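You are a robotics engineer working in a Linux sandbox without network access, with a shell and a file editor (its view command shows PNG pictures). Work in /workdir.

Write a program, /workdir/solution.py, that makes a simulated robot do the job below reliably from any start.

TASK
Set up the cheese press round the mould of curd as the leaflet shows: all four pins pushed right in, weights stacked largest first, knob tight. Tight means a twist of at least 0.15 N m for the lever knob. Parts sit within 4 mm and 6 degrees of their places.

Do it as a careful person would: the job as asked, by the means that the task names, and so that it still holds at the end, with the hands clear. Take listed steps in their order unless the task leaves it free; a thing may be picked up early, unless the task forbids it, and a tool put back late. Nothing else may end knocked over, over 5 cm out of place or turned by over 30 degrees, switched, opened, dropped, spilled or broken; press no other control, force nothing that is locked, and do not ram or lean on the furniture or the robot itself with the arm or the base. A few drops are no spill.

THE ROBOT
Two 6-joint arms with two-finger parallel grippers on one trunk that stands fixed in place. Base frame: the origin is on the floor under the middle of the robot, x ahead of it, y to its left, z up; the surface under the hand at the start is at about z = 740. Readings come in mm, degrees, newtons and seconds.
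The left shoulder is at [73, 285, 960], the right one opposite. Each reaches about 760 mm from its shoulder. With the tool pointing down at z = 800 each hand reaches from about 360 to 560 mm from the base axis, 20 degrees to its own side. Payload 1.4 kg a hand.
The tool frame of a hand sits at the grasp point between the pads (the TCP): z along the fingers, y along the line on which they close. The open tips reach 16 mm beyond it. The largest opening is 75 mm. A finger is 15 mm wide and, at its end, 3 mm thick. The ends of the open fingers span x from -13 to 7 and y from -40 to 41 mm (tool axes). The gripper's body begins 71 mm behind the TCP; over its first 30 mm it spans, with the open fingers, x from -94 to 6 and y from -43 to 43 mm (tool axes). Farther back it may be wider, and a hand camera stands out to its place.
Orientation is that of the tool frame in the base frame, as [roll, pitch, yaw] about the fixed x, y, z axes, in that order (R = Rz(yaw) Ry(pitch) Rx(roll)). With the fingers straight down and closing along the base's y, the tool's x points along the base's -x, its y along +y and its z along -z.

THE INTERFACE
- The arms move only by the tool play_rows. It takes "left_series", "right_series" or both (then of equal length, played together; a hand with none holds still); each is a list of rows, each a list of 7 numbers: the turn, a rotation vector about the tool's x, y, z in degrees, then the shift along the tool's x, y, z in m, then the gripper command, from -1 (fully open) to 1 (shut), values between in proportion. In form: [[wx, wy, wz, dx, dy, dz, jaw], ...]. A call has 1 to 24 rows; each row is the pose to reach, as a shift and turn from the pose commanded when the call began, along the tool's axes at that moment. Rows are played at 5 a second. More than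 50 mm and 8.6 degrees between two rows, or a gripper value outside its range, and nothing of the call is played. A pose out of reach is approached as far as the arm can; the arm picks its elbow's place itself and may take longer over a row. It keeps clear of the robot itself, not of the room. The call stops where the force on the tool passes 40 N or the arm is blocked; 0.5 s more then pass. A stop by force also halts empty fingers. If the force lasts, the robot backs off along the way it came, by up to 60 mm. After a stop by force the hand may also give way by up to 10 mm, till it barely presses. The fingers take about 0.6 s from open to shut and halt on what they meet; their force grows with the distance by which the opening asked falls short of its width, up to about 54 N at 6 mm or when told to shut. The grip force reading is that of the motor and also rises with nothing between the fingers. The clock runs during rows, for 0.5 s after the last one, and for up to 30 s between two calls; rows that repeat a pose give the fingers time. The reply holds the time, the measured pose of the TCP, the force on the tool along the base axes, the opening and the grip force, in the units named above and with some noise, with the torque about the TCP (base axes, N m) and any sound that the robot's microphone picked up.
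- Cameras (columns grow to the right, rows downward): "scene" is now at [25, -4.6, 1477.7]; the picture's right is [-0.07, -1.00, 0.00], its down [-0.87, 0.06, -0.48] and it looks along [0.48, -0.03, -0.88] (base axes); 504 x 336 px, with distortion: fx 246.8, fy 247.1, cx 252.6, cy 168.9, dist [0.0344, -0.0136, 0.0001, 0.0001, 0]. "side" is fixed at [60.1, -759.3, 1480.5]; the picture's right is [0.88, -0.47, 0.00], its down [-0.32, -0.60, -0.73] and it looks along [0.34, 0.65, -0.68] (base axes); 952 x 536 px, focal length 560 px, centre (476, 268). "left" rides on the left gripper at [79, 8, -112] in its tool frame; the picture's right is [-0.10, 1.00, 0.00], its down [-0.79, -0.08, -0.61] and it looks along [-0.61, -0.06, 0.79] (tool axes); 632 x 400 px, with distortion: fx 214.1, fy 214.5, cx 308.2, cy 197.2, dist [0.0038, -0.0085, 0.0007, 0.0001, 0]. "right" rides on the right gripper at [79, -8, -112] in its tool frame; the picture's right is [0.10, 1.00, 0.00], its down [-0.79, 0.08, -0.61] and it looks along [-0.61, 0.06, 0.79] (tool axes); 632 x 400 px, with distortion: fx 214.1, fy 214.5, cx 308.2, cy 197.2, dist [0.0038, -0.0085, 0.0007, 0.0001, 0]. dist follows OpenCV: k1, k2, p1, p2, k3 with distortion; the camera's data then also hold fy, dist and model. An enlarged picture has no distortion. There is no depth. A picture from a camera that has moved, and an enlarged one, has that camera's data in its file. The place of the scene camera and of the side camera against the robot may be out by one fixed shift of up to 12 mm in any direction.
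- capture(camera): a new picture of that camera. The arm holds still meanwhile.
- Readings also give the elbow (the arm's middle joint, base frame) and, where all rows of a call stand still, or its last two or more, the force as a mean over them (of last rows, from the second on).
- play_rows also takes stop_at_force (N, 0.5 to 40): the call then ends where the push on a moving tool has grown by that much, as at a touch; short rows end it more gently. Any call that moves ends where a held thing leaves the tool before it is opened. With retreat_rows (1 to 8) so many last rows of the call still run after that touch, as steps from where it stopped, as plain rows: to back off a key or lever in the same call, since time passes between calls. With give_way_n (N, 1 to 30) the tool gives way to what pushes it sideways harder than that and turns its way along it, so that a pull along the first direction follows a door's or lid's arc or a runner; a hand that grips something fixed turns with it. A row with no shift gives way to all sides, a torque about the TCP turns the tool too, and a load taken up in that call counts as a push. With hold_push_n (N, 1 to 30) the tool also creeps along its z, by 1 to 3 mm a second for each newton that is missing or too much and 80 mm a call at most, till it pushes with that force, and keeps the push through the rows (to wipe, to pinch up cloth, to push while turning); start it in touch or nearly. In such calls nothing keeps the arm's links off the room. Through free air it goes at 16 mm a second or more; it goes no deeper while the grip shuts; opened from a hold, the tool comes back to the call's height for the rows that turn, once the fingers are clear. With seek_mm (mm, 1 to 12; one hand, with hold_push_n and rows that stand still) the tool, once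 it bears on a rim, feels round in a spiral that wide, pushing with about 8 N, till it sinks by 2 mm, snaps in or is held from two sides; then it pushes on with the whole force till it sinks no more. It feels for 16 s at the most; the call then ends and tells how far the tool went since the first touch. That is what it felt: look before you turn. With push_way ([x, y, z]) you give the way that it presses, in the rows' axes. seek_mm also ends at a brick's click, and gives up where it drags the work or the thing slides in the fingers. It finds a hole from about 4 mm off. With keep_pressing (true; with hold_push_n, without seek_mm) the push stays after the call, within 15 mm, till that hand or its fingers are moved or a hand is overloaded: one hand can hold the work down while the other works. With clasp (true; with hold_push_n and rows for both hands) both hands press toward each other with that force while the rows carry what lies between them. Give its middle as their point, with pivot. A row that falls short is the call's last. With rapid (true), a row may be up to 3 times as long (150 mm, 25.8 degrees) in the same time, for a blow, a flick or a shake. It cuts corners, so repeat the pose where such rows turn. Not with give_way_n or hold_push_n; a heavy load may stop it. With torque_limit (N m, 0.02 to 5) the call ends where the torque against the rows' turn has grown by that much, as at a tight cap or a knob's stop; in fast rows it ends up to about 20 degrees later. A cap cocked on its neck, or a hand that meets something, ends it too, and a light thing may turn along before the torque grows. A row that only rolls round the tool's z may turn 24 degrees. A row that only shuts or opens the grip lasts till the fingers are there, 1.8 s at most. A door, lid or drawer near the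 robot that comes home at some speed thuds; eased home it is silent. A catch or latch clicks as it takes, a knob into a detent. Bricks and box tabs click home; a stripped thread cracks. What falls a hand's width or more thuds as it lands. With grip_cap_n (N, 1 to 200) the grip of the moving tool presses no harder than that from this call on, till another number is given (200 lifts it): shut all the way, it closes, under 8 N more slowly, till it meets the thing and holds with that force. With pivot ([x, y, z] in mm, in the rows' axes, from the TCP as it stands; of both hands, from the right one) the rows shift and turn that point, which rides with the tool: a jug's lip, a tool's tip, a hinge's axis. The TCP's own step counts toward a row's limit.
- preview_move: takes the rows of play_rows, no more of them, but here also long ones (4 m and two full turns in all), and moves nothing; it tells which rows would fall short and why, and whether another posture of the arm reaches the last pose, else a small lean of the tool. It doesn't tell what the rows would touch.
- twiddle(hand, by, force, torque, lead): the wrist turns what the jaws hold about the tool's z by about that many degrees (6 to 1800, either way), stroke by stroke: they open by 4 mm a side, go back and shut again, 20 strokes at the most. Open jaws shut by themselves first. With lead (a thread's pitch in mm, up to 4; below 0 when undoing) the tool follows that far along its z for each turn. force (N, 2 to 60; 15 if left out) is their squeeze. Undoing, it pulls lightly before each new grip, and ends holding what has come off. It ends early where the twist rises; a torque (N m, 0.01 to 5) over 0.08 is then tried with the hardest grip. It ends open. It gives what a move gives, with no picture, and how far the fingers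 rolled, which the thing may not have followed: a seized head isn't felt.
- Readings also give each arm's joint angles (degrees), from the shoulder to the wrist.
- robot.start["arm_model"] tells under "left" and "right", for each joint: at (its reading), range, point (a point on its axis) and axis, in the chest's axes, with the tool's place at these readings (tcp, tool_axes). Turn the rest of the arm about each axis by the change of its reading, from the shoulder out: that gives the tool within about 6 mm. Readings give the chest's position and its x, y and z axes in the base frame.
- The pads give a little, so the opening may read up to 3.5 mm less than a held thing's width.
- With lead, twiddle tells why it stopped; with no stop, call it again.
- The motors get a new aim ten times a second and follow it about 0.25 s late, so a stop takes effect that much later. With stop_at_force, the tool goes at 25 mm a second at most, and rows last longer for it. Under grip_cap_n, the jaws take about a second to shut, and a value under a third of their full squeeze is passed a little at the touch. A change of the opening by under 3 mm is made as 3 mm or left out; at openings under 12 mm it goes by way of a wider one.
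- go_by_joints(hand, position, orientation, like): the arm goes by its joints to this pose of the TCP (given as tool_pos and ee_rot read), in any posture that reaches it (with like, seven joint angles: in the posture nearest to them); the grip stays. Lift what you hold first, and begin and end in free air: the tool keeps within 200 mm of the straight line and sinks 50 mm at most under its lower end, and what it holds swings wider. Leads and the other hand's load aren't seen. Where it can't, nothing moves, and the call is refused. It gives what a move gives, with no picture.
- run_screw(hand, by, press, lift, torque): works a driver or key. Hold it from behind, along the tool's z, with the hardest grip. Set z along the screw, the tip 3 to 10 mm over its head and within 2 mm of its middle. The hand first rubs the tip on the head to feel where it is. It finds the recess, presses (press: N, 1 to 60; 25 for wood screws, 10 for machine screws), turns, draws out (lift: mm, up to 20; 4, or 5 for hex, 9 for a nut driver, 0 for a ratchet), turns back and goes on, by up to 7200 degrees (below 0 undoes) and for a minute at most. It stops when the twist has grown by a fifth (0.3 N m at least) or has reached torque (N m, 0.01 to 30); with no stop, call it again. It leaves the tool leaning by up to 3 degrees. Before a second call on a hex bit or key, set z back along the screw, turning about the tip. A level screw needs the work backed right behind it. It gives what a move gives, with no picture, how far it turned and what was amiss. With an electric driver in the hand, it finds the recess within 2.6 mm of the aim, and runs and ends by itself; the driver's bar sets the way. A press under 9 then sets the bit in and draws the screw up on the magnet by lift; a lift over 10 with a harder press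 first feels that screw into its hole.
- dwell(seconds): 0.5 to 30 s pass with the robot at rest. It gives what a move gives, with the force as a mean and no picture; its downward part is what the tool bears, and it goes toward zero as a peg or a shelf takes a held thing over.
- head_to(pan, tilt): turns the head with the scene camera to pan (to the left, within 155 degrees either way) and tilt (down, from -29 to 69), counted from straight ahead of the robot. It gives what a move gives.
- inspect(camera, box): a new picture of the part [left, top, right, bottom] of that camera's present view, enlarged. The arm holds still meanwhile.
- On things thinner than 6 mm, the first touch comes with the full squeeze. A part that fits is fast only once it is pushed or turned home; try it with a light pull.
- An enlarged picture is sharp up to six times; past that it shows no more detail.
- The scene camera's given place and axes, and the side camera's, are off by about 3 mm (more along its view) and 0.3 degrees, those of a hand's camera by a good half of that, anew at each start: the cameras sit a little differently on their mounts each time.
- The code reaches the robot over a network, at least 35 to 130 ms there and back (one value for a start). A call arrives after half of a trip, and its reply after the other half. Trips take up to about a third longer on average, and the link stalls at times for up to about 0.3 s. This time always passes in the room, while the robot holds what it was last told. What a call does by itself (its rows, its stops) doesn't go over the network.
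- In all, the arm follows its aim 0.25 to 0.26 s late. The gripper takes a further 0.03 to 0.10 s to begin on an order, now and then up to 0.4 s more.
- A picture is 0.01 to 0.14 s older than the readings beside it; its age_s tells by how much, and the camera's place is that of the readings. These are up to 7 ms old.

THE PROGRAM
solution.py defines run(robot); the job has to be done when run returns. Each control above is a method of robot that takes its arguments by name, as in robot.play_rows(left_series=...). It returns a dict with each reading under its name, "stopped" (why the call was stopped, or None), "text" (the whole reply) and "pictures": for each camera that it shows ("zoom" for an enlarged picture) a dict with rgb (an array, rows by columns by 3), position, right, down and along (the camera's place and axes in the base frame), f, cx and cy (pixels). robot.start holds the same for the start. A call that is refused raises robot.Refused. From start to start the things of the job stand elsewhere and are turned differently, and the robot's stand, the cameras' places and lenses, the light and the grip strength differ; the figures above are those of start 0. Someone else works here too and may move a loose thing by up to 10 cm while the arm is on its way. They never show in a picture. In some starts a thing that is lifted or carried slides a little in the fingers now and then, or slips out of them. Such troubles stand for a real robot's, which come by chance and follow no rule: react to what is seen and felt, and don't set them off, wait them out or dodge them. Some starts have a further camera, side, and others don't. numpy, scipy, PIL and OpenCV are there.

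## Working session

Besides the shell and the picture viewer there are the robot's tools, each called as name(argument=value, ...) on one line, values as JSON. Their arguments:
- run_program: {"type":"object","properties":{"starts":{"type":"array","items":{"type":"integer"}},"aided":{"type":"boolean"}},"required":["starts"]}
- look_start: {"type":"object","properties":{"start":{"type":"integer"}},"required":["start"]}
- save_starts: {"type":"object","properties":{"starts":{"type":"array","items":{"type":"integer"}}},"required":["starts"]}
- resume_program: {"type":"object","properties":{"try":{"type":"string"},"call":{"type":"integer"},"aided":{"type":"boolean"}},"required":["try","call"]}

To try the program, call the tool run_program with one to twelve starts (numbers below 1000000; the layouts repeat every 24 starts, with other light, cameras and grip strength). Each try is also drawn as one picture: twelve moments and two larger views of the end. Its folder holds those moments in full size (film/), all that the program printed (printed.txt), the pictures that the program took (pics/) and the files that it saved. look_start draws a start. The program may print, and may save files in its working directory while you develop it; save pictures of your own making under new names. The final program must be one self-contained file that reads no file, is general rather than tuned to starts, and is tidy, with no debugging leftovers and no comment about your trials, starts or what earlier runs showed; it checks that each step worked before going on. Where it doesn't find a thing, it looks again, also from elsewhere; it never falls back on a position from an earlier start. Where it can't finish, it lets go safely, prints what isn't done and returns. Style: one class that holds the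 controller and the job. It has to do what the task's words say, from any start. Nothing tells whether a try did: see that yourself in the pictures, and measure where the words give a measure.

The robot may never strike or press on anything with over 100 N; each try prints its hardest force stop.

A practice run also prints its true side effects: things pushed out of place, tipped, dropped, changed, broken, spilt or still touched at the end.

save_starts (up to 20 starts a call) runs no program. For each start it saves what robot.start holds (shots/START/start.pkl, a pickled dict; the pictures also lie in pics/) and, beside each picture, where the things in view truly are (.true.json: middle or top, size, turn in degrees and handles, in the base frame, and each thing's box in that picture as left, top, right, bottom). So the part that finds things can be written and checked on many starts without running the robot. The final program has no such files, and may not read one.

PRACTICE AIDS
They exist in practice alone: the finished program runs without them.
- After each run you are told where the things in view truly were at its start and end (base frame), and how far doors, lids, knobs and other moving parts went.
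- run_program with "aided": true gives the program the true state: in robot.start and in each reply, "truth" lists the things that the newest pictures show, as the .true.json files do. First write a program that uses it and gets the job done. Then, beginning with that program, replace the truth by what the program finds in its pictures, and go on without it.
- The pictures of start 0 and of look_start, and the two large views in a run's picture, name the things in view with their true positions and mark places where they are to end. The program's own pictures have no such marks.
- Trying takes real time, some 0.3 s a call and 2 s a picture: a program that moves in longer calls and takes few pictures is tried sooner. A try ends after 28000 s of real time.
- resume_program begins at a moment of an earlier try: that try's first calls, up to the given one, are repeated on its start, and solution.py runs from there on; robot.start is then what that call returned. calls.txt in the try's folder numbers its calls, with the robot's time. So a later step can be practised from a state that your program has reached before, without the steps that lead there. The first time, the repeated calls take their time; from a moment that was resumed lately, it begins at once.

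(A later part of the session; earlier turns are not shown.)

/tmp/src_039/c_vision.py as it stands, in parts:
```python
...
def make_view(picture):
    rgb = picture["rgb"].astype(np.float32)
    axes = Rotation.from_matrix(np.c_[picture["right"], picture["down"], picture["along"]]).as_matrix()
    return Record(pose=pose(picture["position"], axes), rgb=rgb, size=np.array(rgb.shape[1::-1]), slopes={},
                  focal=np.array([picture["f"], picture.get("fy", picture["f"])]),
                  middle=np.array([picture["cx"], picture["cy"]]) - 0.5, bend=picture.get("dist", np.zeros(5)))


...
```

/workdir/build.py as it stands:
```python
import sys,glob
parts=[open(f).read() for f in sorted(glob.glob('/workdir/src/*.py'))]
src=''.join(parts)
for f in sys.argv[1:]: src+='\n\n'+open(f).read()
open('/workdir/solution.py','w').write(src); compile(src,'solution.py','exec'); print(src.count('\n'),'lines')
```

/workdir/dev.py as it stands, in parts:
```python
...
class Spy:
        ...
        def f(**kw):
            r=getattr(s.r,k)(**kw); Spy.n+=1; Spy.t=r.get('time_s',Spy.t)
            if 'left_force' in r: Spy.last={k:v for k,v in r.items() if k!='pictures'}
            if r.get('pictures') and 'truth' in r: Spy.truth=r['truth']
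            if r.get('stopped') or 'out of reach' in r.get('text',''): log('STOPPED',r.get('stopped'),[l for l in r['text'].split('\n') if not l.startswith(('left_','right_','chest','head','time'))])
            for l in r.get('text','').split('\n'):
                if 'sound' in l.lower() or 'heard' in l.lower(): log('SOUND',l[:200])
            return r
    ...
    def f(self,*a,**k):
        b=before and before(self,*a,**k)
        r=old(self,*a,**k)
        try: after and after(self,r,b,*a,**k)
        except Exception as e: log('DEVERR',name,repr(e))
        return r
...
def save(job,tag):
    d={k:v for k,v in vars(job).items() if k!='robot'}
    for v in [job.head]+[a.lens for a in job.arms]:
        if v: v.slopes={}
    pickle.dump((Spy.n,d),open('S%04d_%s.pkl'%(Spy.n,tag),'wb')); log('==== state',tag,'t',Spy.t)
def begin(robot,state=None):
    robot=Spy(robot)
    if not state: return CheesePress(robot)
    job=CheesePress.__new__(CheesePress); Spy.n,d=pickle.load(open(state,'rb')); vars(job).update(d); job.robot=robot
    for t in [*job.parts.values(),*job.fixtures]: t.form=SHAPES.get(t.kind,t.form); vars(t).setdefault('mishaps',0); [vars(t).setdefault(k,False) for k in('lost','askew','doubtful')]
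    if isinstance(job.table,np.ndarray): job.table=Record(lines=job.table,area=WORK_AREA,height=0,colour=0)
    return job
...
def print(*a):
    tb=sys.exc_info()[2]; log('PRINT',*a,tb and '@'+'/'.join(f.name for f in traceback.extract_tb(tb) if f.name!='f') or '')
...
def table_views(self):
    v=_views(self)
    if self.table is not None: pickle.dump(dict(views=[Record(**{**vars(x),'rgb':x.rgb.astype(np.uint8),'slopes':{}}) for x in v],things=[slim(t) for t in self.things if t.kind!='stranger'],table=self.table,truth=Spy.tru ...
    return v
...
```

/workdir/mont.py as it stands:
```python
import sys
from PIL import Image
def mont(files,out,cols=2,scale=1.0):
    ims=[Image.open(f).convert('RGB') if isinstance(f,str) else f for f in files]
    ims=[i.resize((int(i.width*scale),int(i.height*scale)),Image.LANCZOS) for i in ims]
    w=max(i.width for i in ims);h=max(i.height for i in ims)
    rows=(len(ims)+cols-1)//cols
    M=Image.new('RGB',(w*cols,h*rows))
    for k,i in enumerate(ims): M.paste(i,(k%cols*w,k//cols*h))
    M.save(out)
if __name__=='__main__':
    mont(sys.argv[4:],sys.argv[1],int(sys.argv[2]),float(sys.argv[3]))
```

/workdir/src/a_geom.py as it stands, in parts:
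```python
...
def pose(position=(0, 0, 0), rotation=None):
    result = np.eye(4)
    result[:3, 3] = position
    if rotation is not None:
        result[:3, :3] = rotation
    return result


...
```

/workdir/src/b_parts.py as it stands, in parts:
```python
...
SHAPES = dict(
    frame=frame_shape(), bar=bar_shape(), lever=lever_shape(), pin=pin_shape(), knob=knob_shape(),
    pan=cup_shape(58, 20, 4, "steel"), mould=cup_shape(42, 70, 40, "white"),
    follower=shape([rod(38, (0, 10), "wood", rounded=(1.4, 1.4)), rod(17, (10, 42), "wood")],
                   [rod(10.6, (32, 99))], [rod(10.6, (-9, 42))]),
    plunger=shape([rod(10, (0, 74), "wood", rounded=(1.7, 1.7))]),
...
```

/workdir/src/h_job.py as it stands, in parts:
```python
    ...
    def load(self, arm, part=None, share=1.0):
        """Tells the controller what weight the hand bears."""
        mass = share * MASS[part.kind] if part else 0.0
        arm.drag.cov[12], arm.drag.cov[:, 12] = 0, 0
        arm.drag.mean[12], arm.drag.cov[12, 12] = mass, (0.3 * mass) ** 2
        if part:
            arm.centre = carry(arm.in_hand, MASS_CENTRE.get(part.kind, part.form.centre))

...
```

```bash
cd /workdir && ls runs/040_start7 | head -30; ls runs/040_start7/pics | head -12; cat runs/040_start7/pics/*zoom*.json | head -30; cat dl.sh
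```

```text
L0010.jpg
L0010.pkl
L0012.jpg
L0012.pkl
L0022.jpg
L0022.pkl
L0024.jpg
L0024.pkl
L0034.jpg
L0034.pkl
L0036.jpg
L0036.pkl
L0040.jpg
L0040.pkl
L0057.jpg
L0057.pkl
L0061.jpg
L0061.pkl
L0063.jpg
L0063.pkl
L0067.jpg
L0067.pkl
L0069.jpg
L0069.pkl
L0075.jpg
L0075.pkl
L0077.jpg
L0077.pkl
L0079.jpg
L0079.pkl
000_left.json
000_left.png
000_right.json
000_right.png
000_scene.json
000_scene.png
000_side.json
000_side.png
005_scene.json
005_scene.png
006_zoom.json
006_zoom.png
{"position": [26.7, 0.0, 1479.2], "right": [0.0006, -1.0, 0.0], "down": [-0.8654, -0.0005, -0.5011], "along": [0.5011, 0.0003, -0.8654], "f": 483.2, "cx": -42.4, "cy": 164.4, "age_s": 0.044}{"position": [26.7, 0.0, 1479.2], "right": [0.0006, -1.0, 0.0], "down": [-0.8654, -0.0005, -0.5011], "along": [0.5011, 0.0003, -0.8654], "f": 486.6, "cx": 552.6, "cy": 165.6, "age_s": 0.047}{"position": [26.7, 0.0, 1479.2], "right": [0.0006, -1.0, 0.0], "down": [-0.8654, -0.0005, -0.5011], "along": [0.5011, 0.0003, -0.8654], "f": 490.1, "cx": 253.4, "cy": 164.4, "age_s": 0.026}{"position": [277.7, -4.5, 882.7], "right": [-0.3572, 0.9338, -0.019], "down": [0.4279, 0.1816, 0.8855], "along": [0.8303, 0.3082, -0.4644], "f": 847.6, "cx": 316.9, "cy": 420.0, "age_s": 0.046}{"position": [471.2, -251.9, 903.1], "right": [-0.392, 0.9197, -0.024], "down": [0.3793, 0.1853, 0.9065], "along": [0.8382, 0.3462, -0.4215], "f": 844.3, "cx": 309.0, "cy": 636.4, "age_s": 0.034}{"position": [26.7, 0.0, 1479.2], "right": [0.0006, -1.0, 0.0], "down": [-0.8654, -0.0005, -0.5011], "along": [0.5011, 0.0003, -0.8654], "f": 483.2, "cx": -42.4, "cy": 164.4, "age_s": 0.05}{"position": [26.7, 0.0, 1479.2], "right": [0.0006, -1.0, 0.0], "down": [-0.8654, -0.0005, -0.5011], "along": [0.5011, 0.0003, -0.8654], "f": 486.6, "cx": 552.6, "cy": 165.6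, "age_s": 0.039}{"position": [26.7, 0.0, 1479.2], "right": [0.0006, -1.0, 0.0], "down": [-0.8654, -0.0005, -0.5011], "along": [0.5011, 0.0003, -0.8654], "f": 490.1, "cx": 253.4, "cy": 164.4, "age_s": 0.052}{"position": [26.7, 0.0, 1479.2], "right": [0.0006, -1.0, 0.0], "down": [-0.8654, -0.0005, -0.5011], "along": [0.5011, 0.0003, -0.8654], "f": 985.0, "cx": 547.6, "cy": 217.2, "age_s": 0.045}{"position": [26.7, 0.0, 1479.2], "right": [0.0006, -1.0, 0.0], "down": [-0.8654, -0.0005, -0.5011], "along": [0.5011, 0.0003, -0.8654], "f": 483.2, "cx": -42.4, "cy": 164.4, "age_s": 0.055}{"position": [26.7, 0.0, 1479.2], "right": [0.0006, -1.0, 0.0], "down": [-0.8654, -0.0005, -0.5011], "along": [0.5011, 0.0003, -0.8654], "f": 486.6, "cx": 552.6, "cy": 165.6, "age_s": 0.038}{"position": [26.7, 0.0, 1479.2], "right": [0.0006, -1.0, 0.0], "down": [-0.8654, -0.0005, -0.5011], "along": [0.5011, 0.0003, -0.8654], "f": 490.1, "cx": 253.4, "cy": 164.4, "age_s": 0.054}{"position": [26.7, 0.0, 1479.2], "right": [0.0006, -1.0, 0.0], "down": [-0.8654, -0.0005, -0.5011], "along": [0.5011, 0.0003, -0.8654], "f": 985.0, "cx": 547.6, "cy": 217.2, "age_s": 0.044}{"position": [26.7, 0.0, 1479.2], "right": [0.0006, -1.0, 0.0], "down": [-0.8654, -0.0005, -0.5011], "along": [0.5011, 0.0003, -0.8654], "f": 483.2, "cx": -42.4, "cy": 164.4, "age_s": 0.038}{"position": [26.7, 0.0, 1479.2], "right": [0.0006, -1.0, 0.0], "down": [-0.8654, -0.0005, -0.5011], "along": [0.5011, 0.0003, -0.8654], "f": 486.6, "cx": 552.6, "cy": 165.6, "age_s": 0.031}{"position": [26.7, 0.0, 1479.2], "right": [0.0006, -1.0, 0.0], "down": [-0.8654, -0.0005, -0.5011], "along": [0.5011, 0.0003, -0.8654], "f": 490.1, "cx": 253.4, "cy": 164.4, "age_s": 0.024}{"position": [26.7, 0.0, 1479.2], "right": [0.0006, -1.0, 0.0], "down": [-0.8654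, -0.0005, -0.5011], "along": [0.5011, 0.0003, -0.8654], "f": 985.0, "cx": 547.6, "cy": 217.2, "age_s": 0.037}{"position": [26.7, 0.0, 1479.2], "right": [0.0006, -1.0, 0.0], "down": [-0.8654, -0.0005, -0.5011], "along": [0.5011, 0.0003, -0.8654], "f": 483.2, "cx": -42.4, "cy": 164.4, "age_s": 0.054}{"position": [26.7, 0.0, 1479.2], "right": [0.0006, -1.0, 0.0], "down": [-0.8654, -0.0005, -0.5011], "along": [0.5011, 0.0003, -0.8654], "f": 486.6, "cx": 552.6, "cy": 165.6, "age_s": 0.037}{"position": [26.7, 0.0, 1479.2], "right": [0.0006, -1.0, 0.0], "down": [-0.8654, -0.0005, -0.5011], "along": [0.5011, 0.0003, -0.8654], "f": 490.1, "cx": 253.4, "cy": 164.4, "age_s": 0.036}{"position": [26.7, 0.0, 1479.2], "right": [0.0006, -1.0, 0.0], "down": [-0.8654, -0.0005, -0.5011], "along": [0.5011, 0.0003, -0.8654], "f": 985.0, "cx": 547.6, "cy": 217.2, "age_s": 0.053}{"position": [180.8, -54.8, 941.9], "right": [-0.2216, 0.9743, 0.0397], "down": [0.5204, 0.0838, 0.8498], "along": [0.8246, 0.209, -0.5256], "f": 839.4, "cx": 494.5, "cy": 678.3, "age_s": 0.043}{"position": [26.7, 0.0, 1479.2], "right": [0.0006, -1.0, 0.0], "down": [-0.8654, -0.0005, -0.5011], "along": [0.5011, 0.0003, -0.8654], "f": 483.2, "cx": -42.4, "cy": 164.4, "age_s": 0.029}{"position": [26.7, 0.0, 1479.2], "right": [0.0006, -1.0, 0.0], "down": [-0.8654, -0.0005, -0.5011], "along": [0.5011, 0.0003, -0.8654], "f": 486.6, "cx": 552.6, "cy": 165.6, "age_s": 0.032}{"position": [26.7, 0.0, 1479.2], "right": [0.0006, -1.0, 0.0], "down": [-0.8654, -0.0005, -0.5011], "along": [0.5011, 0.0003, -0.8654], "f": 490.1, "cx": 253.4, "cy": 164.4, "age_s": 0.035}{"position": [26.7, 0.0, 1479.2], "right": [0.0006, -1.0, 0.0], "down": [-0.8654, -0.0005, -0.5011], "along": [0.5011, 0.0003, -0.8654], "f": 985.0, "cx": 545.2, "cy":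 217.2, "age_s": 0.044}{"position": [26.7, 0.0, 1479.2], "right": [0.0006, -1.0, 0.0], "down": [-0.8654, -0.0005, -0.5011], "along": [0.5011, 0.0003, -0.8654], "f": 483.2, "cx": -42.4, "cy": 164.4, "age_s": 0.039}{"position": [26.7, 0.0, 1479.2], "right": [0.0006, -1.0, 0.0], "down": [-0.8654, -0.0005, -0.5011], "along": [0.5011, 0.0003, -0.8654], "f": 486.6, "cx": 552.6, "cy": 165.6, "age_s": 0.055}{"position": [26.7, 0.0, 1479.2], "right": [0.0006, -1.0, 0.0], "down": [-0.8654, -0.0005, -0.5011], "along": [0.5011, 0.0003, -0.8654], "f": 490.1, "cx": 253.4, "cy": 164.4, "age_s": 0.025}{"position": [26.7, 0.0, 1479.2], "right": [0.0006, -1.0, 0.0], "down": [-0.8654, -0.0005, -0.5011], "along": [0.5011, 0.0003, -0.8654], "f": 985.0, "cx": 545.2, "cy": 217.2, "age_s": 0.051}{"position": [26.7, 0.0, 1479.2], "right": [0.0006, -1.0, 0.0], "down": [-0.8654, -0.0005, -0.5011], "along": [0.5011, 0.0003, -0.8654], "f": 483.2, "cx": -42.4, "cy": 164.4, "age_s": 0.055}{"position": [26.7, 0.0, 1479.2], "right": [0.0006, -1.0, 0.0], "down": [-0.8654, -0.0005, -0.5011], "along": [0.5011, 0.0003, -0.8654], "f": 486.6, "cx": 552.6, "cy": 165.6, "age_s": 0.025}{"position": [26.7, 0.0, 1479.2], "right": [0.0006, -1.0, 0.0], "down": [-0.8654, -0.0005, -0.5011], "along": [0.5011, 0.0003, -0.8654], "f": 490.1, "cx": 253.4, "cy": 164.4, "age_s": 0.034}#!/bin/bash
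for d in runs/$1_*; do echo "## $d"; grep -E "DROP|FOUND|PRINT|LAID|RESULT .* False|Error|STOPPED" $d/log.txt | grep -v "slipped out\|looked for anew" | sed -e 's/array//g' -e 's/  */ /g' -e 's/\[ /[/g' -e 's/ \]/]/g' -e 's/; the commanded pose.*//' -e 's/@persist.persist\?//' -e 's/\.0\([],]\)/\1/g' -e 's/^\[\([0-9]*\) [0-9]*\]/\1/' -e 's/PRINT Mishap://' | cut -c1-${W:-150}; done
```

```bash
cd /workdir && cat > sv.py <<'E'
from lib import *
def pic(f):
    d=json.load(open(f[:-4]+'.json')); d['rgb']=np.array(Image.open(f).convert('RGB'))
    if 'dist' in d: d['dist']=np.array(d['dist'])
    return make_view(d)
def survey_views(run):
    fs=sorted(glob.glob('runs/%s/pics/*.png'%run)); fs=[f for f in fs if not os.path.basename(f).startswith('000')]
    i=next(k for k,f in enumerate(fs) if 'scene' in f and all('zoom' in g for g in fs[k+1:k+4]))
    return [pic(f) for f in fs[i:i+4]]
E
python - <<'E'
from sv import *
ims=[]
for r in ('040_start7','040_start9','040_start11'):
    v=survey_views(r); print([x.size for x in v])
    ims.append(np.hstack([v[k].rgb for k in (2,3,1)]).astype(np.uint8))
Image.fromarray(np.vstack(ims)).save('v/a.png')
E
```

```text
[array([504, 336]), array([504, 332]), array([504, 332]), array([504, 332])]
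[array([504, 336]), array([504, 332]), array([504, 332]), array([504, 332])]
[array([504, 336]), array([504, 332]), array([504, 332]), array([504, 332])]
```

View /workdir/v/a.png

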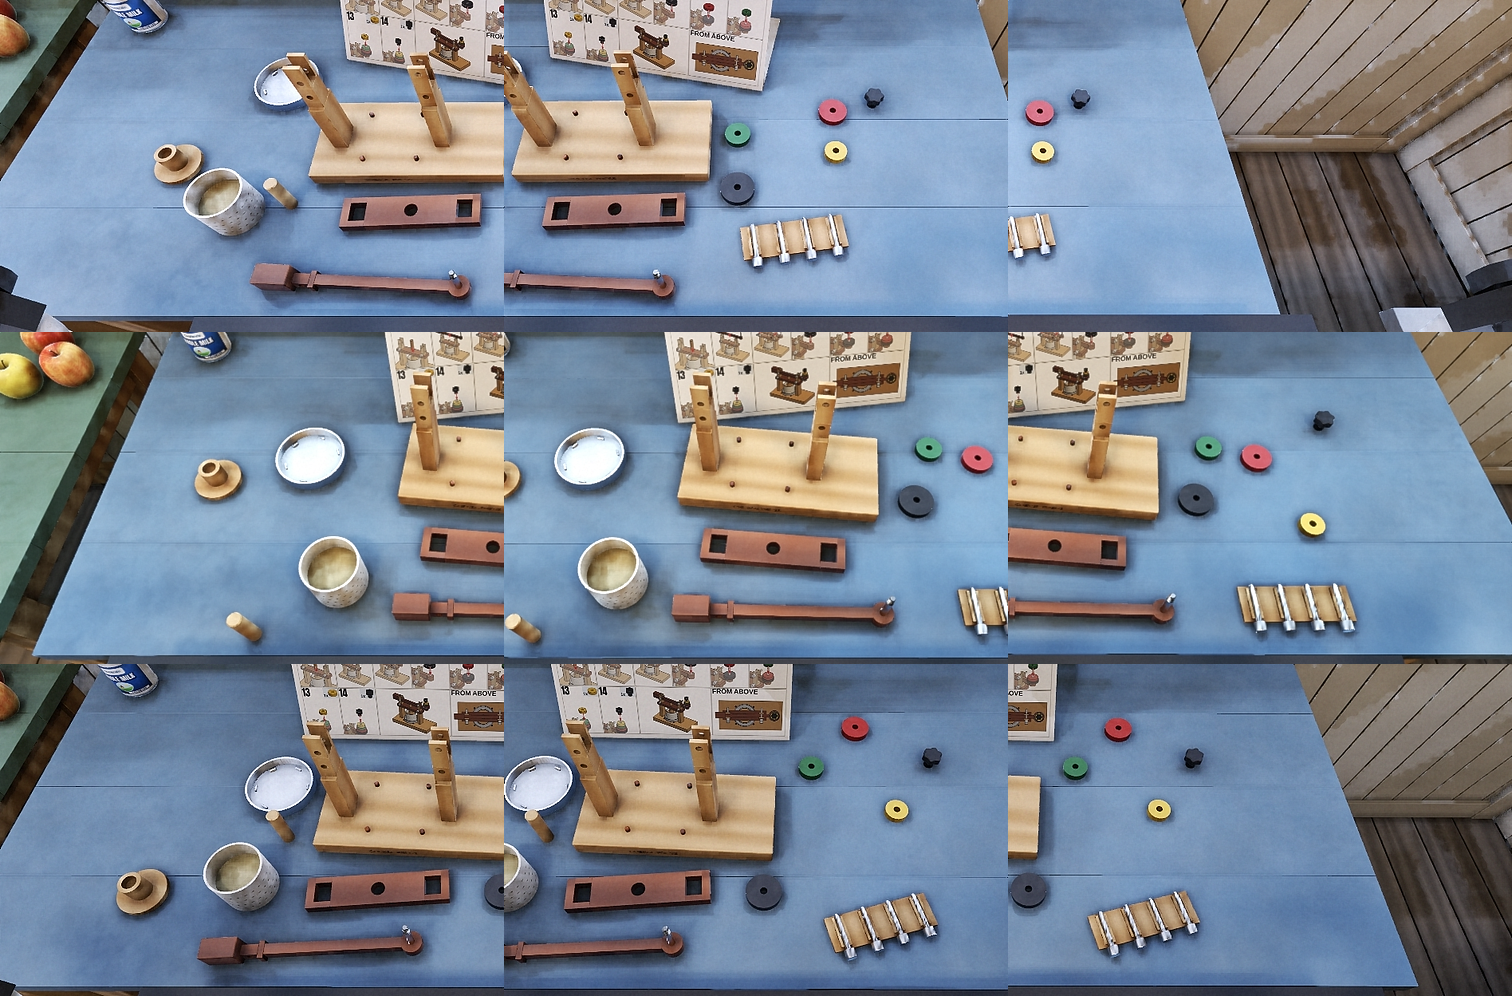

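```bash
cd /workdir && cp -r src /tmp/src_040 && cat > d9.py <<'E'
def run(robot):
    job=begin(robot); job.fixtures[1:] = [Record(kind="unseen", form=SHAPES["unseen"], pose=pose())]
    job.table_views(); pickle.dump(Spy.truth,open('truth.pkl','wb'))
E
python build.py dev.py d9.py; ls shots | tr '\n' ' '
```

```text
2165 lines
0 1 10 11 12 13 14 15 16 17 18 19 2 20 21 22 23 3 4 5 6 7 8 9 
```

run_program(starts=[96,97,98,99,100,101,102,103,104,105,106,107])

```text
start 96: the program ran to its end; ended at 11 s after 7 calls; force stops 0; side effects: none; picture: runs/041_start96/film.png
truly, at the start (base frame, mm): press frame middle [471.0, -17.0, 850.0], turned -89.0 degrees; whey pan middle [515.0, 291.0, 750.0], turned -121.0 degrees; cheese mould middle [308.0, 165.0, 775.0], turned 63.0 degrees; follower disc middle [348.0, 341.0, 761.0], turned 83.0 degrees; guide bar middle [337.0, -82.0, 749.0], turned -93.0 degrees; plunger rod middle [274.0, 372.0, 777.0], turned -44.0 degrees; press lever middle [236.0, -82.0, 781.0], turned -100.0 degrees; steel pin middle [281.0, -327.0, 749.0], turned -88.0 degrees; steel pin middle [283.0, -369.0, 749.0], turned -88.0 degrees; steel pin middle [285.0, -410.0, 749.0], turned -88.0 degrees; steel pin middle [286.0, -452.0, 749.0], turned -88.0 degrees; black weight middle [399.0, -308.0, 746.0], turned -76.0 degrees; red weight middle [552.0, -390.0, 746.0], turned -73.0 degrees; green weight middle [561.0, -304.0, 746.0], turned -122.0 degrees; yellow weight middle [394.0, -385.0, 746.0], turned -98.0 degrees; lever knob middle [381.0, -446.0, 754.0], turned -92.0 degrees
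truly, at the end (base frame, mm): press frame middle [471.0, -17.0, 850.0], turned -89.0 degrees; whey pan middle [515.0, 291.0, 750.0], turned -121.0 degrees; cheese mould middle [308.0, 165.0, 775.0], turned 63.0 degrees; follower disc middle [348.0, 341.0, 761.0], turned 83.0 degrees; guide bar middle [337.0, -82.0, 749.0], turned -93.0 degrees; plunger rod middle [274.0, 372.0, 777.0], turned -44.0 degrees; press lever middle [236.0, -82.0, 781.0], turned -100.0 degrees; steel pin middle [281.0, -327.0, 749.0], turned -88.0 degrees; steel pin middle [283.0, -369.0, 749.0], turned -88.0 degrees; steel pin middle [285.0, -410.0, 749.0], turned -88.0 degrees; steel pin middle [286.0, -452.0, 749.0], turned -88.0 degrees; black weight middle [399.0, -308.0, 746.0], turned -76.0 degrees; red weight middle [552.0, -390.0, 746.0], turned -73.0 degrees; green weight middle [561.0, -304.0, 746.0], turned -122.0 degrees; yellow weight middle [394.0, -385.0, 746.0], turned -98.0 degrees; lever knob middle [381.0, -446.0, 754.0], turned -92.0 degrees

start 97: the program ran to its end; ended at 10 s after 7 calls; force stops 0; side effects: none; picture: runs/041_start97/film.png
truly, at the start (base frame, mm): press frame middle [493.0, -56.0, 850.0], turned 86.0 degrees; whey pan middle [483.0, 217.0, 750.0], turned 10.0 degrees; cheese mould middle [333.0, 168.0, 775.0], turned -112.0 degrees; follower disc middle [319.0, 375.0, 761.0], turned -13.0 degrees; guide bar middle [338.0, -52.0, 749.0], turned -88.0 degrees; plunger rod middle [237.0, 245.0, 777.0], turned 42.0 degrees; press lever middle [235.0, 44.0, 781.0], turned 89.0 degrees; steel pin middle [308.0, -216.0, 749.0], turned -117.0 degrees; steel pin middle [289.0, -253.0, 749.0], turned -117.0 degrees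; steel pin middle [270.0, -289.0, 749.0], turned -117.0 degrees; steel pin middle [251.0, -327.0, 749.0], turned -117.0 degrees; black weight middle [419.0, -297.0, 746.0], turned -173.0 degrees; red weight middle [694.0, -384.0, 746.0], turned -97.0 degrees; green weight middle [529.0, -312.0, 746.0], turned -35.0 degrees; yellow weight middle [459.0, -416.0, 746.0], turned -107.0 degrees; lever knob middle [542.0, -440.0, 754.0], turned -27.0 degrees
truly, at the end (base frame, mm): press frame middle [493.0, -56.0, 850.0], turned 86.0 degrees; whey pan middle [483.0, 217.0, 750.0], turned 10.0 degrees; cheese mould middle [333.0, 168.0, 775.0], turned -112.0 degrees; follower disc middle [319.0, 375.0, 761.0], turned -13.0 degrees; guide bar middle [338.0, -52.0, 749.0], turned -88.0 degrees; plunger rod middle [237.0, 245.0, 777.0], turned 42.0 degrees; press lever middle [235.0, 44.0, 781.0], turned 89.0 degrees; steel pin middle [308.0, -216.0, 749.0], turned -117.0 degrees; steel pin middle [289.0, -253.0, 749.0], turned -117.0 degrees; steel pin middle [270.0, -289.0, 749.0], turned -117.0 degrees; steel pin middle [251.0, -327.0, 749.0], turned -117.0 degrees; black weight middle [419.0, -297.0, 746.0], turned -173.0 degrees; red weight middle [694.0, -384.0, 746.0], turned -97.0 degrees; green weight middle [529.0, -312.0, 746.0], turned -35.0 degrees; yellow weight middle [459.0, -416.0, 746.0], turned -107.0 degrees; lever knob middle [542.0, -440.0, 754.0], turned -27.0 degrees

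start 98: the program ran to its end; ended at 10 s after 7 calls; force stops 0; side effects: none; picture: runs/041_start98/film.png
truly, at the start (base frame, mm): press frame middle [556.0, -8.0, 850.0], turned -102.0 degrees; whey pan middle [342.0, 382.0, 750.0], turned 170.0 degrees; cheese mould middle [391.0, 150.0, 775.0], turned 93.0 degrees; follower disc middle [541.0, 296.0, 761.0], turned 158.0 degrees; guide bar middle [389.0, -38.0, 749.0], turned -94.0 degrees; plunger rod middle [385.0, 269.0, 777.0], turned 77.0 degrees; press lever middle [294.0, -63.0, 781.0], turned -83.0 degrees; steel pin middle [321.0, -317.0, 749.0], turned -101.0 degrees; steel pin middle [312.0, -358.0, 749.0], turned -101.0 degrees; steel pin middle [305.0, -398.0, 749.0], turned -101.0 degrees; steel pin middle [297.0, -439.0, 749.0], turned -101.0 degrees; black weight middle [442.0, -324.0, 746.0], turned -74.0 degrees; red weight middle [518.0, -361.0, 746.0], turned -86.0 degrees; green weight middle [549.0, -256.0, 746.0], turned -118.0 degrees; yellow weight middle [466.0, -432.0, 746.0], turned -124.0 degrees; lever knob middle [588.0, -592.0, 754.0], turned -17.0 degrees
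truly, at the end (base frame, mm): press frame middle [556.0, -8.0, 850.0], turned -102.0 degrees; whey pan middle [342.0, 382.0, 750.0], turned 170.0 degrees; cheese mould middle [391.0, 150.0, 775.0], turned 93.0 degrees; follower disc middle [541.0, 296.0, 761.0], turned 158.0 degrees; guide bar middle [389.0, -38.0, 749.0], turned -94.0 degrees; plunger rod middle [385.0, 269.0, 777.0], turned 77.0 degrees; press lever middle [294.0, -63.0, 781.0], turned -83.0 degrees; steel pin middle [321.0, -317.0, 749.0], turned -101.0 degrees; steel pin middle [312.0, -358.0, 749.0], turned -101.0 degrees; steel pin middle [305.0, -398.0, 749.0], turned -101.0 degrees; steel pin middle [297.0, -439.0, 749.0], turned -101.0 degrees; black weight middle [442.0, -324.0, 746.0], turned -74.0 degrees; red weight middle [518.0, -361.0, 746.0], turned -86.0 degrees; green weight middle [549.0, -256.0, 746.0], turned -118.0 degrees; yellow weight middle [466.0, -432.0, 746.0], turned -124.0 degrees; lever knob middle [588.0, -592.0, 754.0], turned -17.0 degrees

start 99: the program ran to its end; ended at 10 s after 7 calls; force stops 0; side effects: none; picture: runs/041_start99/film.png
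truly, at the start (base frame, mm): press frame middle [547.0, -60.0, 850.0], turned -82.0 degrees; whey pan middle [596.0, 197.0, 750.0], turned -107.0 degrees; cheese mould middle [378.0, 184.0, 775.0], turned -175.0 degrees; follower disc middle [389.0, 434.0, 761.0], turned -111.0 degrees; guide bar middle [369.0, -55.0, 749.0], turned -107.0 degrees; plunger rod middle [509.0, 329.0, 777.0], turned 95.0 degrees; press lever middle [277.0, -75.0, 781.0], turned -92.0 degrees; steel pin middle [311.0, -341.0, 749.0], turned -79.0 degrees; steel pin middle [319.0, -382.0, 749.0], turned -79.0 degrees; steel pin middle [326.0, -422.0, 749.0], turned -79.0 degrees; steel pin middle [334.0, -463.0, 749.0], turned -79.0 degrees; black weight middle [465.0, -286.0, 746.0], turned 109.0 degrees; red weight middle [551.0, -454.0, 746.0], turned 131.0 degrees; green weight middle [587.0, -309.0, 746.0], turned -94.0 degrees; yellow weight middle [529.0, -371.0, 746.0], turned -105.0 degrees; lever knob middle [426.0, -511.0, 754.0], turned 42.0 degrees
truly, at the end (base frame, mm): press frame middle [547.0, -60.0, 850.0], turned -82.0 degrees; whey pan middle [596.0, 197.0, 750.0], turned -107.0 degrees; cheese mould middle [378.0, 184.0, 775.0], turned -175.0 degrees; follower disc middle [389.0, 434.0, 761.0], turned -111.0 degrees; guide bar middle [369.0, -55.0, 749.0], turned -107.0 degrees; plunger rod middle [509.0, 329.0, 777.0], turned 95.0 degrees; press lever middle [277.0, -75.0, 781.0], turned -92.0 degrees; steel pin middle [311.0, -341.0, 749.0], turned -79.0 degrees; steel pin middle [319.0, -382.0, 749.0], turned -79.0 degrees; steel pin middle [326.0, -422.0, 749.0], turned -79.0 degrees; steel pin middle [334.0, -463.0, 749.0], turned -79.0 degrees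; black weight middle [465.0, -286.0, 746.0], turned 109.0 degrees; red weight middle [551.0, -454.0, 746.0], turned 131.0 degrees; green weight middle [587.0, -309.0, 746.0], turned -94.0 degrees; yellow weight middle [529.0, -371.0, 746.0], turned -105.0 degrees; lever knob middle [426.0, -511.0, 754.0], turned 42.0 degrees

start 100: the program ran to its end; ended at 11 s after 7 calls; force stops 0; side effects: none; picture: runs/041_start100/film.png
truly, at the start (base frame, mm): press frame middle [540.0, -98.0, 850.0], turned -89.0 degrees; whey pan middle [540.0, 158.0, 750.0], turned -62.0 degrees; cheese mould middle [386.0, 228.0, 775.0], turned -121.0 degrees; follower disc middle [616.0, 310.0, 761.0], turned 24.0 degrees; guide bar middle [396.0, -35.0, 749.0], turned -91.0 degrees; plunger rod middle [378.0, 363.0, 777.0], turned 77.0 degrees; press lever middle [310.0, -56.0, 781.0], turned -90.0 degrees; steel pin middle [372.0, -307.0, 749.0], turned -90.0 degrees; steel pin middle [372.0, -349.0, 749.0], turned -90.0 degrees; steel pin middle [372.0, -389.0, 749.0], turned -90.0 degrees; steel pin middle [372.0, -431.0, 749.0], turned -90.0 degrees; black weight middle [463.0, -360.0, 746.0], turned -84.0 degrees; red weight middle [673.0, -430.0, 746.0], turned -151.0 degrees; green weight middle [566.0, -417.0, 746.0], turned -95.0 degrees; yellow weight middle [541.0, -491.0, 746.0], turned -92.0 degrees; lever knob middle [663.0, -503.0, 754.0], turned -129.0 degrees
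truly, at the end (base frame, mm): press frame middle [540.0, -98.0, 850.0], turned -89.0 degrees; whey pan middle [540.0, 158.0, 750.0], turned -62.0 degrees; cheese mould middle [386.0, 228.0, 775.0], turned -121.0 degrees; follower disc middle [616.0, 310.0, 761.0], turned 24.0 degrees; guide bar middle [396.0, -35.0, 749.0], turned -91.0 degrees; plunger rod middle [378.0, 363.0, 777.0], turned 77.0 degrees; press lever middle [310.0, -56.0, 781.0], turned -90.0 degrees; steel pin middle [372.0, -307.0, 749.0], turned -90.0 degrees; steel pin middle [372.0, -349.0, 749.0], turned -90.0 degrees; steel pin middle [372.0, -389.0, 749.0], turned -90.0 degrees; steel pin middle [372.0, -431.0, 749.0], turned -90.0 degrees; black weight middle [463.0, -360.0, 746.0], turned -84.0 degrees; red weight middle [673.0, -430.0, 746.0], turned -151.0 degrees; green weight middle [566.0, -417.0, 746.0], turned -95.0 degrees; yellow weight middle [541.0, -491.0, 746.0], turned -92.0 degrees; lever knob middle [663.0, -503.0, 754.0], turned -129.0 degrees

start 101: the program ran to its end; ended at 11 s after 7 calls; force stops 0; side effects: none; picture: runs/041_start101/film.png
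truly, at the start (base frame, mm): press frame middle [510.0, -20.0, 850.0], turned -90.0 degrees; whey pan middle [544.0, 220.0, 750.0], turned -1.0 degrees; cheese mould middle [354.0, 270.0, 775.0], turned -67.0 degrees; follower disc middle [523.0, 423.0, 761.0], turned 15.0 degrees; guide bar middle [359.0, -41.0, 749.0], turned -87.0 degrees; plunger rod middle [438.0, 361.0, 777.0], turned -101.0 degrees; press lever middle [286.0, -67.0, 781.0], turned -93.0 degrees; steel pin middle [373.0, -235.0, 749.0], turned -96.0 degrees; steel pin middle [369.0, -277.0, 749.0], turned -96.0 degrees; steel pin middle [365.0, -317.0, 749.0], turned -96.0 degrees; steel pin middle [361.0, -359.0, 749.0], turned -96.0 degrees; black weight middle [552.0, -231.0, 746.0], turned -87.0 degrees; red weight middle [732.0, -263.0, 746.0], turned -146.0 degrees; green weight middle [707.0, -178.0, 746.0], turned 32.0 degrees; yellow weight middle [471.0, -260.0, 746.0], turned -174.0 degrees; lever knob middle [575.0, -431.0, 754.0], turned 31.0 degrees
truly, at the end (base frame, mm): press frame middle [510.0, -20.0, 850.0], turned -90.0 degrees; whey pan middle [544.0, 220.0, 750.0], turned -1.0 degrees; cheese mould middle [354.0, 270.0, 775.0], turned -67.0 degrees; follower disc middle [523.0, 423.0, 761.0], turned 15.0 degrees; guide bar middle [359.0, -41.0, 749.0], turned -87.0 degrees; plunger rod middle [438.0, 361.0, 777.0], turned -101.0 degrees; press lever middle [286.0, -67.0, 781.0], turned -93.0 degrees; steel pin middle [373.0, -235.0, 749.0], turned -96.0 degrees; steel pin middle [369.0, -277.0, 749.0], turned -96.0 degrees; steel pin middle [365.0, -317.0, 749.0], turned -96.0 degrees; steel pin middle [361.0, -359.0, 749.0], turned -96.0 degrees; black weight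 middle [552.0, -231.0, 746.0], turned -87.0 degrees; red weight middle [732.0, -263.0, 746.0], turned -146.0 degrees; green weight middle [707.0, -178.0, 746.0], turned 32.0 degrees; yellow weight middle [471.0, -260.0, 746.0], turned -174.0 degrees; lever knob middle [575.0, -431.0, 754.0], turned 31.0 degrees

start 102: the program ran to its end; ended at 10 s after 7 calls; force stops 0; side effects: none; picture: runs/041_start102/film.png
truly, at the start (base frame, mm): press frame middle [533.0, -59.0, 850.0], turned 79.0 degrees; whey pan middle [648.0, 238.0, 750.0], turned -179.0 degrees; cheese mould middle [448.0, 181.0, 775.0], turned 81.0 degrees; follower disc middle [576.0, 372.0, 761.0], turned 48.0 degrees; guide bar middle [360.0, -140.0, 749.0], turned -84.0 degrees; plunger rod middle [348.0, 338.0, 777.0], turned -155.0 degrees; press lever middle [279.0, -77.0, 781.0], turned -89.0 degrees; steel pin middle [354.0, -309.0, 749.0], turned -95.0 degrees; steel pin middle [350.0, -351.0, 749.0], turned -95.0 degrees; steel pin middle [346.0, -392.0, 749.0], turned -95.0 degrees; steel pin middle [343.0, -434.0, 749.0], turned -95.0 degrees; black weight middle [441.0, -317.0, 746.0], turned -18.0 degrees; red weight middle [627.0, -372.0, 746.0], turned -27.0 degrees; green weight middle [554.0, -316.0, 746.0], turned -5.0 degrees; yellow weight middle [511.0, -442.0, 746.0], turned -66.0 degrees; lever knob middle [526.0, -652.0, 754.0], turned 110.0 degrees
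truly, at the end (base frame, mm): press frame middle [533.0, -59.0, 850.0], turned 79.0 degrees; whey pan middle [648.0, 238.0, 750.0], turned -179.0 degrees; cheese mould middle [448.0, 181.0, 775.0], turned 81.0 degrees; follower disc middle [576.0, 372.0, 761.0], turned 48.0 degrees; guide bar middle [360.0, -140.0, 749.0], turned -84.0 degrees; plunger rod middle [348.0, 338.0, 777.0], turned -155.0 degrees; press lever middle [279.0, -77.0, 781.0], turned -89.0 degrees; steel pin middle [354.0, -309.0, 749.0], turned -95.0 degrees; steel pin middle [350.0, -351.0, 749.0], turned -95.0 degrees; steel pin middle [346.0, -392.0, 749.0], turned -95.0 degrees; steel pin middle [343.0, -434.0, 749.0], turned -95.0 degrees; black weight middle [441.0, -317.0, 746.0], turned -18.0 degrees; red weight middle [627.0, -372.0, 746.0], turned -27.0 degrees; green weight middle [554.0, -316.0, 746.0], turned -5.0 degrees; yellow weight middle [511.0, -442.0, 746.0], turned -66.0 degrees; lever knob middle [526.0, -652.0, 754.0], turned 110.0 degrees

start 103: the program ran to its end; ended at 11 s after 7 calls; force stops 0; side effects: none; picture: runs/041_start103/film.png
truly, at the start (base frame, mm): press frame middle [484.0, 235.0, 850.0], turned -90.0 degrees; whey pan middle [618.0, 490.0, 750.0], turned -6.0 degrees; cheese mould middle [358.0, 507.0, 775.0], turned 5.0 degrees; follower disc middle [445.0, 633.0, 761.0], turned -11.0 degrees; guide bar middle [353.0, 221.0, 749.0], turned -88.0 degrees; plunger rod middle [371.0, 423.0, 777.0], turned -168.0 degrees; press lever middle [236.0, 273.0, 781.0], turned -93.0 degrees; steel pin middle [295.0, -2.0, 749.0], turned -82.0 degrees; steel pin middle [301.0, -44.0, 749.0], turned -82.0 degrees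; steel pin middle [307.0, -84.0, 749.0], turned -82.0 degrees; steel pin middle [313.0, -126.0, 749.0], turned -82.0 degrees; black weight middle [395.0, 27.0, 746.0], turned -86.0 degrees; red weight middle [551.0, -142.0, 746.0], turned 95.0 degrees; green weight middle [501.0, 29.0, 746.0], turned 57.0 degrees; yellow weight middle [466.0, -140.0, 746.0], turned -107.0 degrees; lever knob middle [573.0, -216.0, 754.0], turned 82.0 degrees
truly, at the end (base frame, mm): press frame middle [484.0, 235.0, 850.0], turned -90.0 degrees; whey pan middle [618.0, 490.0, 750.0], turned -6.0 degrees; cheese mould middle [358.0, 507.0, 775.0], turned 5.0 degrees; follower disc middle [445.0, 633.0, 761.0], turned -11.0 degrees; guide bar middle [353.0, 221.0, 749.0], turned -88.0 degrees; plunger rod middle [371.0, 423.0, 777.0], turned -168.0 degrees; press lever middle [236.0, 273.0, 781.0], turned -93.0 degrees; steel pin middle [295.0, -2.0, 749.0], turned -82.0 degrees; steel pin middle [301.0, -44.0, 749.0], turned -82.0 degrees; steel pin middle [307.0, -84.0, 749.0], turned -82.0 degrees; steel pin middle [313.0, -126.0, 749.0], turned -82.0 degrees; black weight middle [395.0, 27.0, 746.0], turned -86.0 degrees; red weight middle [551.0, -142.0, 746.0], turned 95.0 degrees; green weight middle [501.0, 29.0, 746.0], turned 57.0 degrees; yellow weight middle [466.0, -140.0, 746.0], turned -107.0 degrees; lever knob middle [573.0, -216.0, 754.0], turned 82.0 degrees

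start 104: the program ran to its end; ended at 11 s after 7 calls; force stops 0; side effects: none; picture: runs/041_start104/film.png
truly, at the start (base frame, mm): press frame middle [510.0, 180.0, 850.0], turned -90.0 degrees; whey pan middle [656.0, 453.0, 750.0], turned -22.0 degrees; cheese mould middle [476.0, 517.0, 775.0], turned -92.0 degrees; follower disc middle [346.0, 614.0, 761.0], turned -38.0 degrees; guide bar middle [369.0, 254.0, 749.0], turned -86.0 degrees; plunger rod middle [470.0, 406.0, 777.0], turned -125.0 degrees; press lever middle [291.0, 281.0, 781.0], turned -87.0 degrees; steel pin middle [298.0, -29.0, 749.0], turned -89.0 degrees; steel pin middle [299.0, -71.0, 749.0], turned -89.0 degrees; steel pin middle [299.0, -111.0, 749.0], turned -89.0 degrees; steel pin middle [300.0, -153.0, 749.0], turned -89.0 degrees; black weight middle [442.0, -70.0, 746.0], turned -93.0 degrees; red weight middle [652.0, -201.0, 746.0], turned -33.0 degrees; green weight middle [584.0, -37.0, 746.0], turned 105.0 degrees; yellow weight middle [547.0, -106.0, 746.0], turned -158.0 degrees; lever knob middle [562.0, -233.0, 754.0], turned -59.0 degrees
truly, at the end (base frame, mm): press frame middle [510.0, 180.0, 850.0], turned -90.0 degrees; whey pan middle [656.0, 453.0, 750.0], turned -22.0 degrees; cheese mould middle [476.0, 517.0, 775.0], turned -92.0 degrees; follower disc middle [346.0, 614.0, 761.0], turned -38.0 degrees; guide bar middle [369.0, 254.0, 749.0], turned -86.0 degrees; plunger rod middle [470.0, 406.0, 777.0], turned -125.0 degrees; press lever middle [291.0, 281.0, 781.0], turned -87.0 degrees; steel pin middle [298.0, -29.0, 749.0], turned -89.0 degrees; steel pin middle [299.0, -71.0, 749.0], turned -89.0 degrees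; steel pin middle [299.0, -111.0, 749.0], turned -89.0 degrees; steel pin middle [300.0, -153.0, 749.0], turned -89.0 degrees; black weight middle [442.0, -70.0, 746.0], turned -93.0 degrees; red weight middle [652.0, -201.0, 746.0], turned -33.0 degrees; green weight middle [584.0, -37.0, 746.0], turned 105.0 degrees; yellow weight middle [547.0, -106.0, 746.0], turned -158.0 degrees; lever knob middle [562.0, -233.0, 754.0], turned -59.0 degrees

start 105: the program ran to its end; ended at 10 s after 7 calls; force stops 0; side effects: none; picture: runs/041_start105/film.png
truly, at the start (base frame, mm): press frame middle [492.0, -40.0, 850.0], turned -96.0 degrees; whey pan middle [521.0, 284.0, 750.0], turned -11.0 degrees; cheese mould middle [301.0, 206.0, 775.0], turned -103.0 degrees; follower disc middle [479.0, 436.0, 761.0], turned 97.0 degrees; guide bar middle [350.0, -26.0, 749.0], turned -95.0 degrees; plunger rod middle [220.0, 319.0, 777.0], turned -75.0 degrees; press lever middle [251.0, -40.0, 781.0], turned -91.0 degrees; steel pin middle [254.0, -321.0, 749.0], turned -89.0 degrees; steel pin middle [255.0, -363.0, 749.0], turned -89.0 degrees; steel pin middle [255.0, -404.0, 749.0], turned -89.0 degrees; steel pin middle [256.0, -446.0, 749.0], turned -89.0 degrees; black weight middle [439.0, -261.0, 746.0], turned -178.0 degrees; red weight middle [521.0, -379.0, 746.0], turned 10.0 degrees; green weight middle [543.0, -299.0, 746.0], turned 7.0 degrees; yellow weight middle [391.0, -440.0, 746.0], turned -82.0 degrees; lever knob middle [594.0, -510.0, 754.0], turned 92.0 degrees
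truly, at the end (base frame, mm): press frame middle [492.0, -40.0, 850.0], turned -96.0 degrees; whey pan middle [521.0, 284.0, 750.0], turned -11.0 degrees; cheese mould middle [301.0, 206.0, 775.0], turned -103.0 degrees; follower disc middle [479.0, 436.0, 761.0], turned 97.0 degrees; guide bar middle [350.0, -26.0, 749.0], turned -95.0 degrees; plunger rod middle [220.0, 319.0, 777.0], turned -75.0 degrees; press lever middle [251.0, -40.0, 781.0], turned -91.0 degrees; steel pin middle [254.0, -321.0, 749.0], turned -89.0 degrees; steel pin middle [255.0, -363.0, 749.0], turned -89.0 degrees; steel pin middle [255.0, -404.0, 749.0], turned -89.0 degrees; steel pin middle [256.0, -446.0, 749.0], turned -89.0 degrees; black weight middle [439.0, -261.0, 746.0], turned -178.0 degrees; red weight middle [521.0, -379.0, 746.0], turned 10.0 degrees; green weight middle [543.0, -299.0, 746.0], turned 7.0 degrees; yellow weight middle [391.0, -440.0, 746.0], turned -82.0 degrees; lever knob middle [594.0, -510.0, 754.0], turned 92.0 degrees

start 106: the program ran to its end; ended at 11 s after 7 calls; force stops 0; side effects: none; picture: runs/041_start106/film.png
truly, at the start (base frame, mm): press frame middle [446.0, 223.0, 850.0], turned -90.0 degrees; whey pan middle [547.0, 474.0, 750.0], turned 170.0 degrees; cheese mould middle [360.0, 508.0, 775.0], turned -120.0 degrees; follower disc middle [373.0, 722.0, 761.0], turned -26.0 degrees; guide bar middle [325.0, 260.0, 749.0], turned -90.0 degrees; plunger rod middle [601.0, 669.0, 777.0], turned 107.0 degrees; press lever middle [242.0, 280.0, 781.0], turned -83.0 degrees; steel pin middle [310.0, 42.0, 749.0], turned -86.0 degrees; steel pin middle [313.0, 0.0, 749.0], turned -86.0 degrees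; steel pin middle [316.0, -41.0, 749.0], turned -86.0 degrees; steel pin middle [319.0, -83.0, 749.0], turned -86.0 degrees; black weight middle [439.0, -30.0, 746.0], turned -74.0 degrees; red weight middle [593.0, -45.0, 746.0], turned -88.0 degrees; green weight middle [588.0, 52.0, 746.0], turned 97.0 degrees; yellow weight middle [447.0, -133.0, 746.0], turned 166.0 degrees; lever knob middle [606.0, -204.0, 754.0], turned -97.0 degrees
truly, at the end (base frame, mm): press frame middle [446.0, 223.0, 850.0], turned -90.0 degrees; whey pan middle [547.0, 474.0, 750.0], turned 170.0 degrees; cheese mould middle [360.0, 508.0, 775.0], turned -120.0 degrees; follower disc middle [373.0, 722.0, 761.0], turned -26.0 degrees; guide bar middle [325.0, 260.0, 749.0], turned -90.0 degrees; plunger rod middle [601.0, 669.0, 777.0], turned 107.0 degrees; press lever middle [242.0, 280.0, 781.0], turned -83.0 degrees; steel pin middle [310.0, 42.0, 749.0], turned -86.0 degrees; steel pin middle [313.0, 0.0, 749.0], turned -86.0 degrees; steel pin middle [316.0, -41.0, 749.0], turned -86.0 degrees; steel pin middle [319.0, -83.0, 749.0], turned -86.0 degrees; black weight middle [439.0, -30.0, 746.0], turned -74.0 degrees; red weight middle [593.0, -45.0, 746.0], turned -88.0 degrees; green weight middle [588.0, 52.0, 746.0], turned 97.0 degrees; yellow weight middle [447.0, -133.0, 746.0], turned 166.0 degrees; lever knob middle [606.0, -204.0, 754.0], turned -97.0 degrees

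start 107: the program ran to its end; ended at 11 s after 7 calls; force stops 0; side effects: none; picture: runs/041_start107/film.png
truly, at the start (base frame, mm): press frame middle [474.0, 136.0, 850.0], turned -93.0 degrees; whey pan middle [533.0, 383.0, 750.0], turned 92.0 degrees; cheese mould middle [347.0, 392.0, 775.0], turned -95.0 degrees; follower disc middle [335.0, 559.0, 761.0], turned 81.0 degrees; guide bar middle [336.0, 187.0, 749.0], turned -86.0 degrees; plunger rod middle [435.0, 353.0, 777.0], turned 114.0 degrees; press lever middle [244.0, 269.0, 781.0], turned -87.0 degrees; steel pin middle [265.0, -125.0, 749.0], turned -75.0 degrees; steel pin middle [276.0, -165.0, 749.0], turned -75.0 degrees; steel pin middle [287.0, -205.0, 749.0], turned -75.0 degrees; steel pin middle [298.0, -245.0, 749.0], turned -75.0 degrees; black weight middle [336.0, -6.0, 746.0], turned 57.0 degrees; red weight middle [667.0, -179.0, 746.0], turned 141.0 degrees; green weight middle [576.0, -92.0, 746.0], turned 122.0 degrees; yellow weight middle [485.0, -232.0, 746.0], turned 118.0 degrees; lever knob middle [589.0, -306.0, 754.0], turned -82.0 degrees
truly, at the end (base frame, mm): press frame middle [474.0, 136.0, 850.0], turned -93.0 degrees; whey pan middle [533.0, 383.0, 750.0], turned 92.0 degrees; cheese mould middle [347.0, 392.0, 775.0], turned -95.0 degrees; follower disc middle [335.0, 559.0, 761.0], turned 81.0 degrees; guide bar middle [336.0, 187.0, 749.0], turned -86.0 degrees; plunger rod middle [435.0, 353.0, 777.0], turned 114.0 degrees; press lever middle [244.0, 269.0, 781.0], turned -87.0 degrees; steel pin middle [265.0, -125.0, 749.0], turned -75.0 degrees; steel pin middle [276.0, -165.0, 749.0], turned -75.0 degrees;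 steel pin middle [287.0, -205.0, 749.0], turned -75.0 degrees; steel pin middle [298.0, -245.0, 749.0], turned -75.0 degrees; black weight middle [336.0, -6.0, 746.0], turned 57.0 degrees; red weight middle [667.0, -179.0, 746.0], turned 141.0 degrees; green weight middle [576.0, -92.0, 746.0], turned 122.0 degrees; yellow weight middle [485.0, -232.0, 746.0], turned 118.0 degrees; lever knob middle [589.0, -306.0, 754.0], turned -82.0 degrees
```

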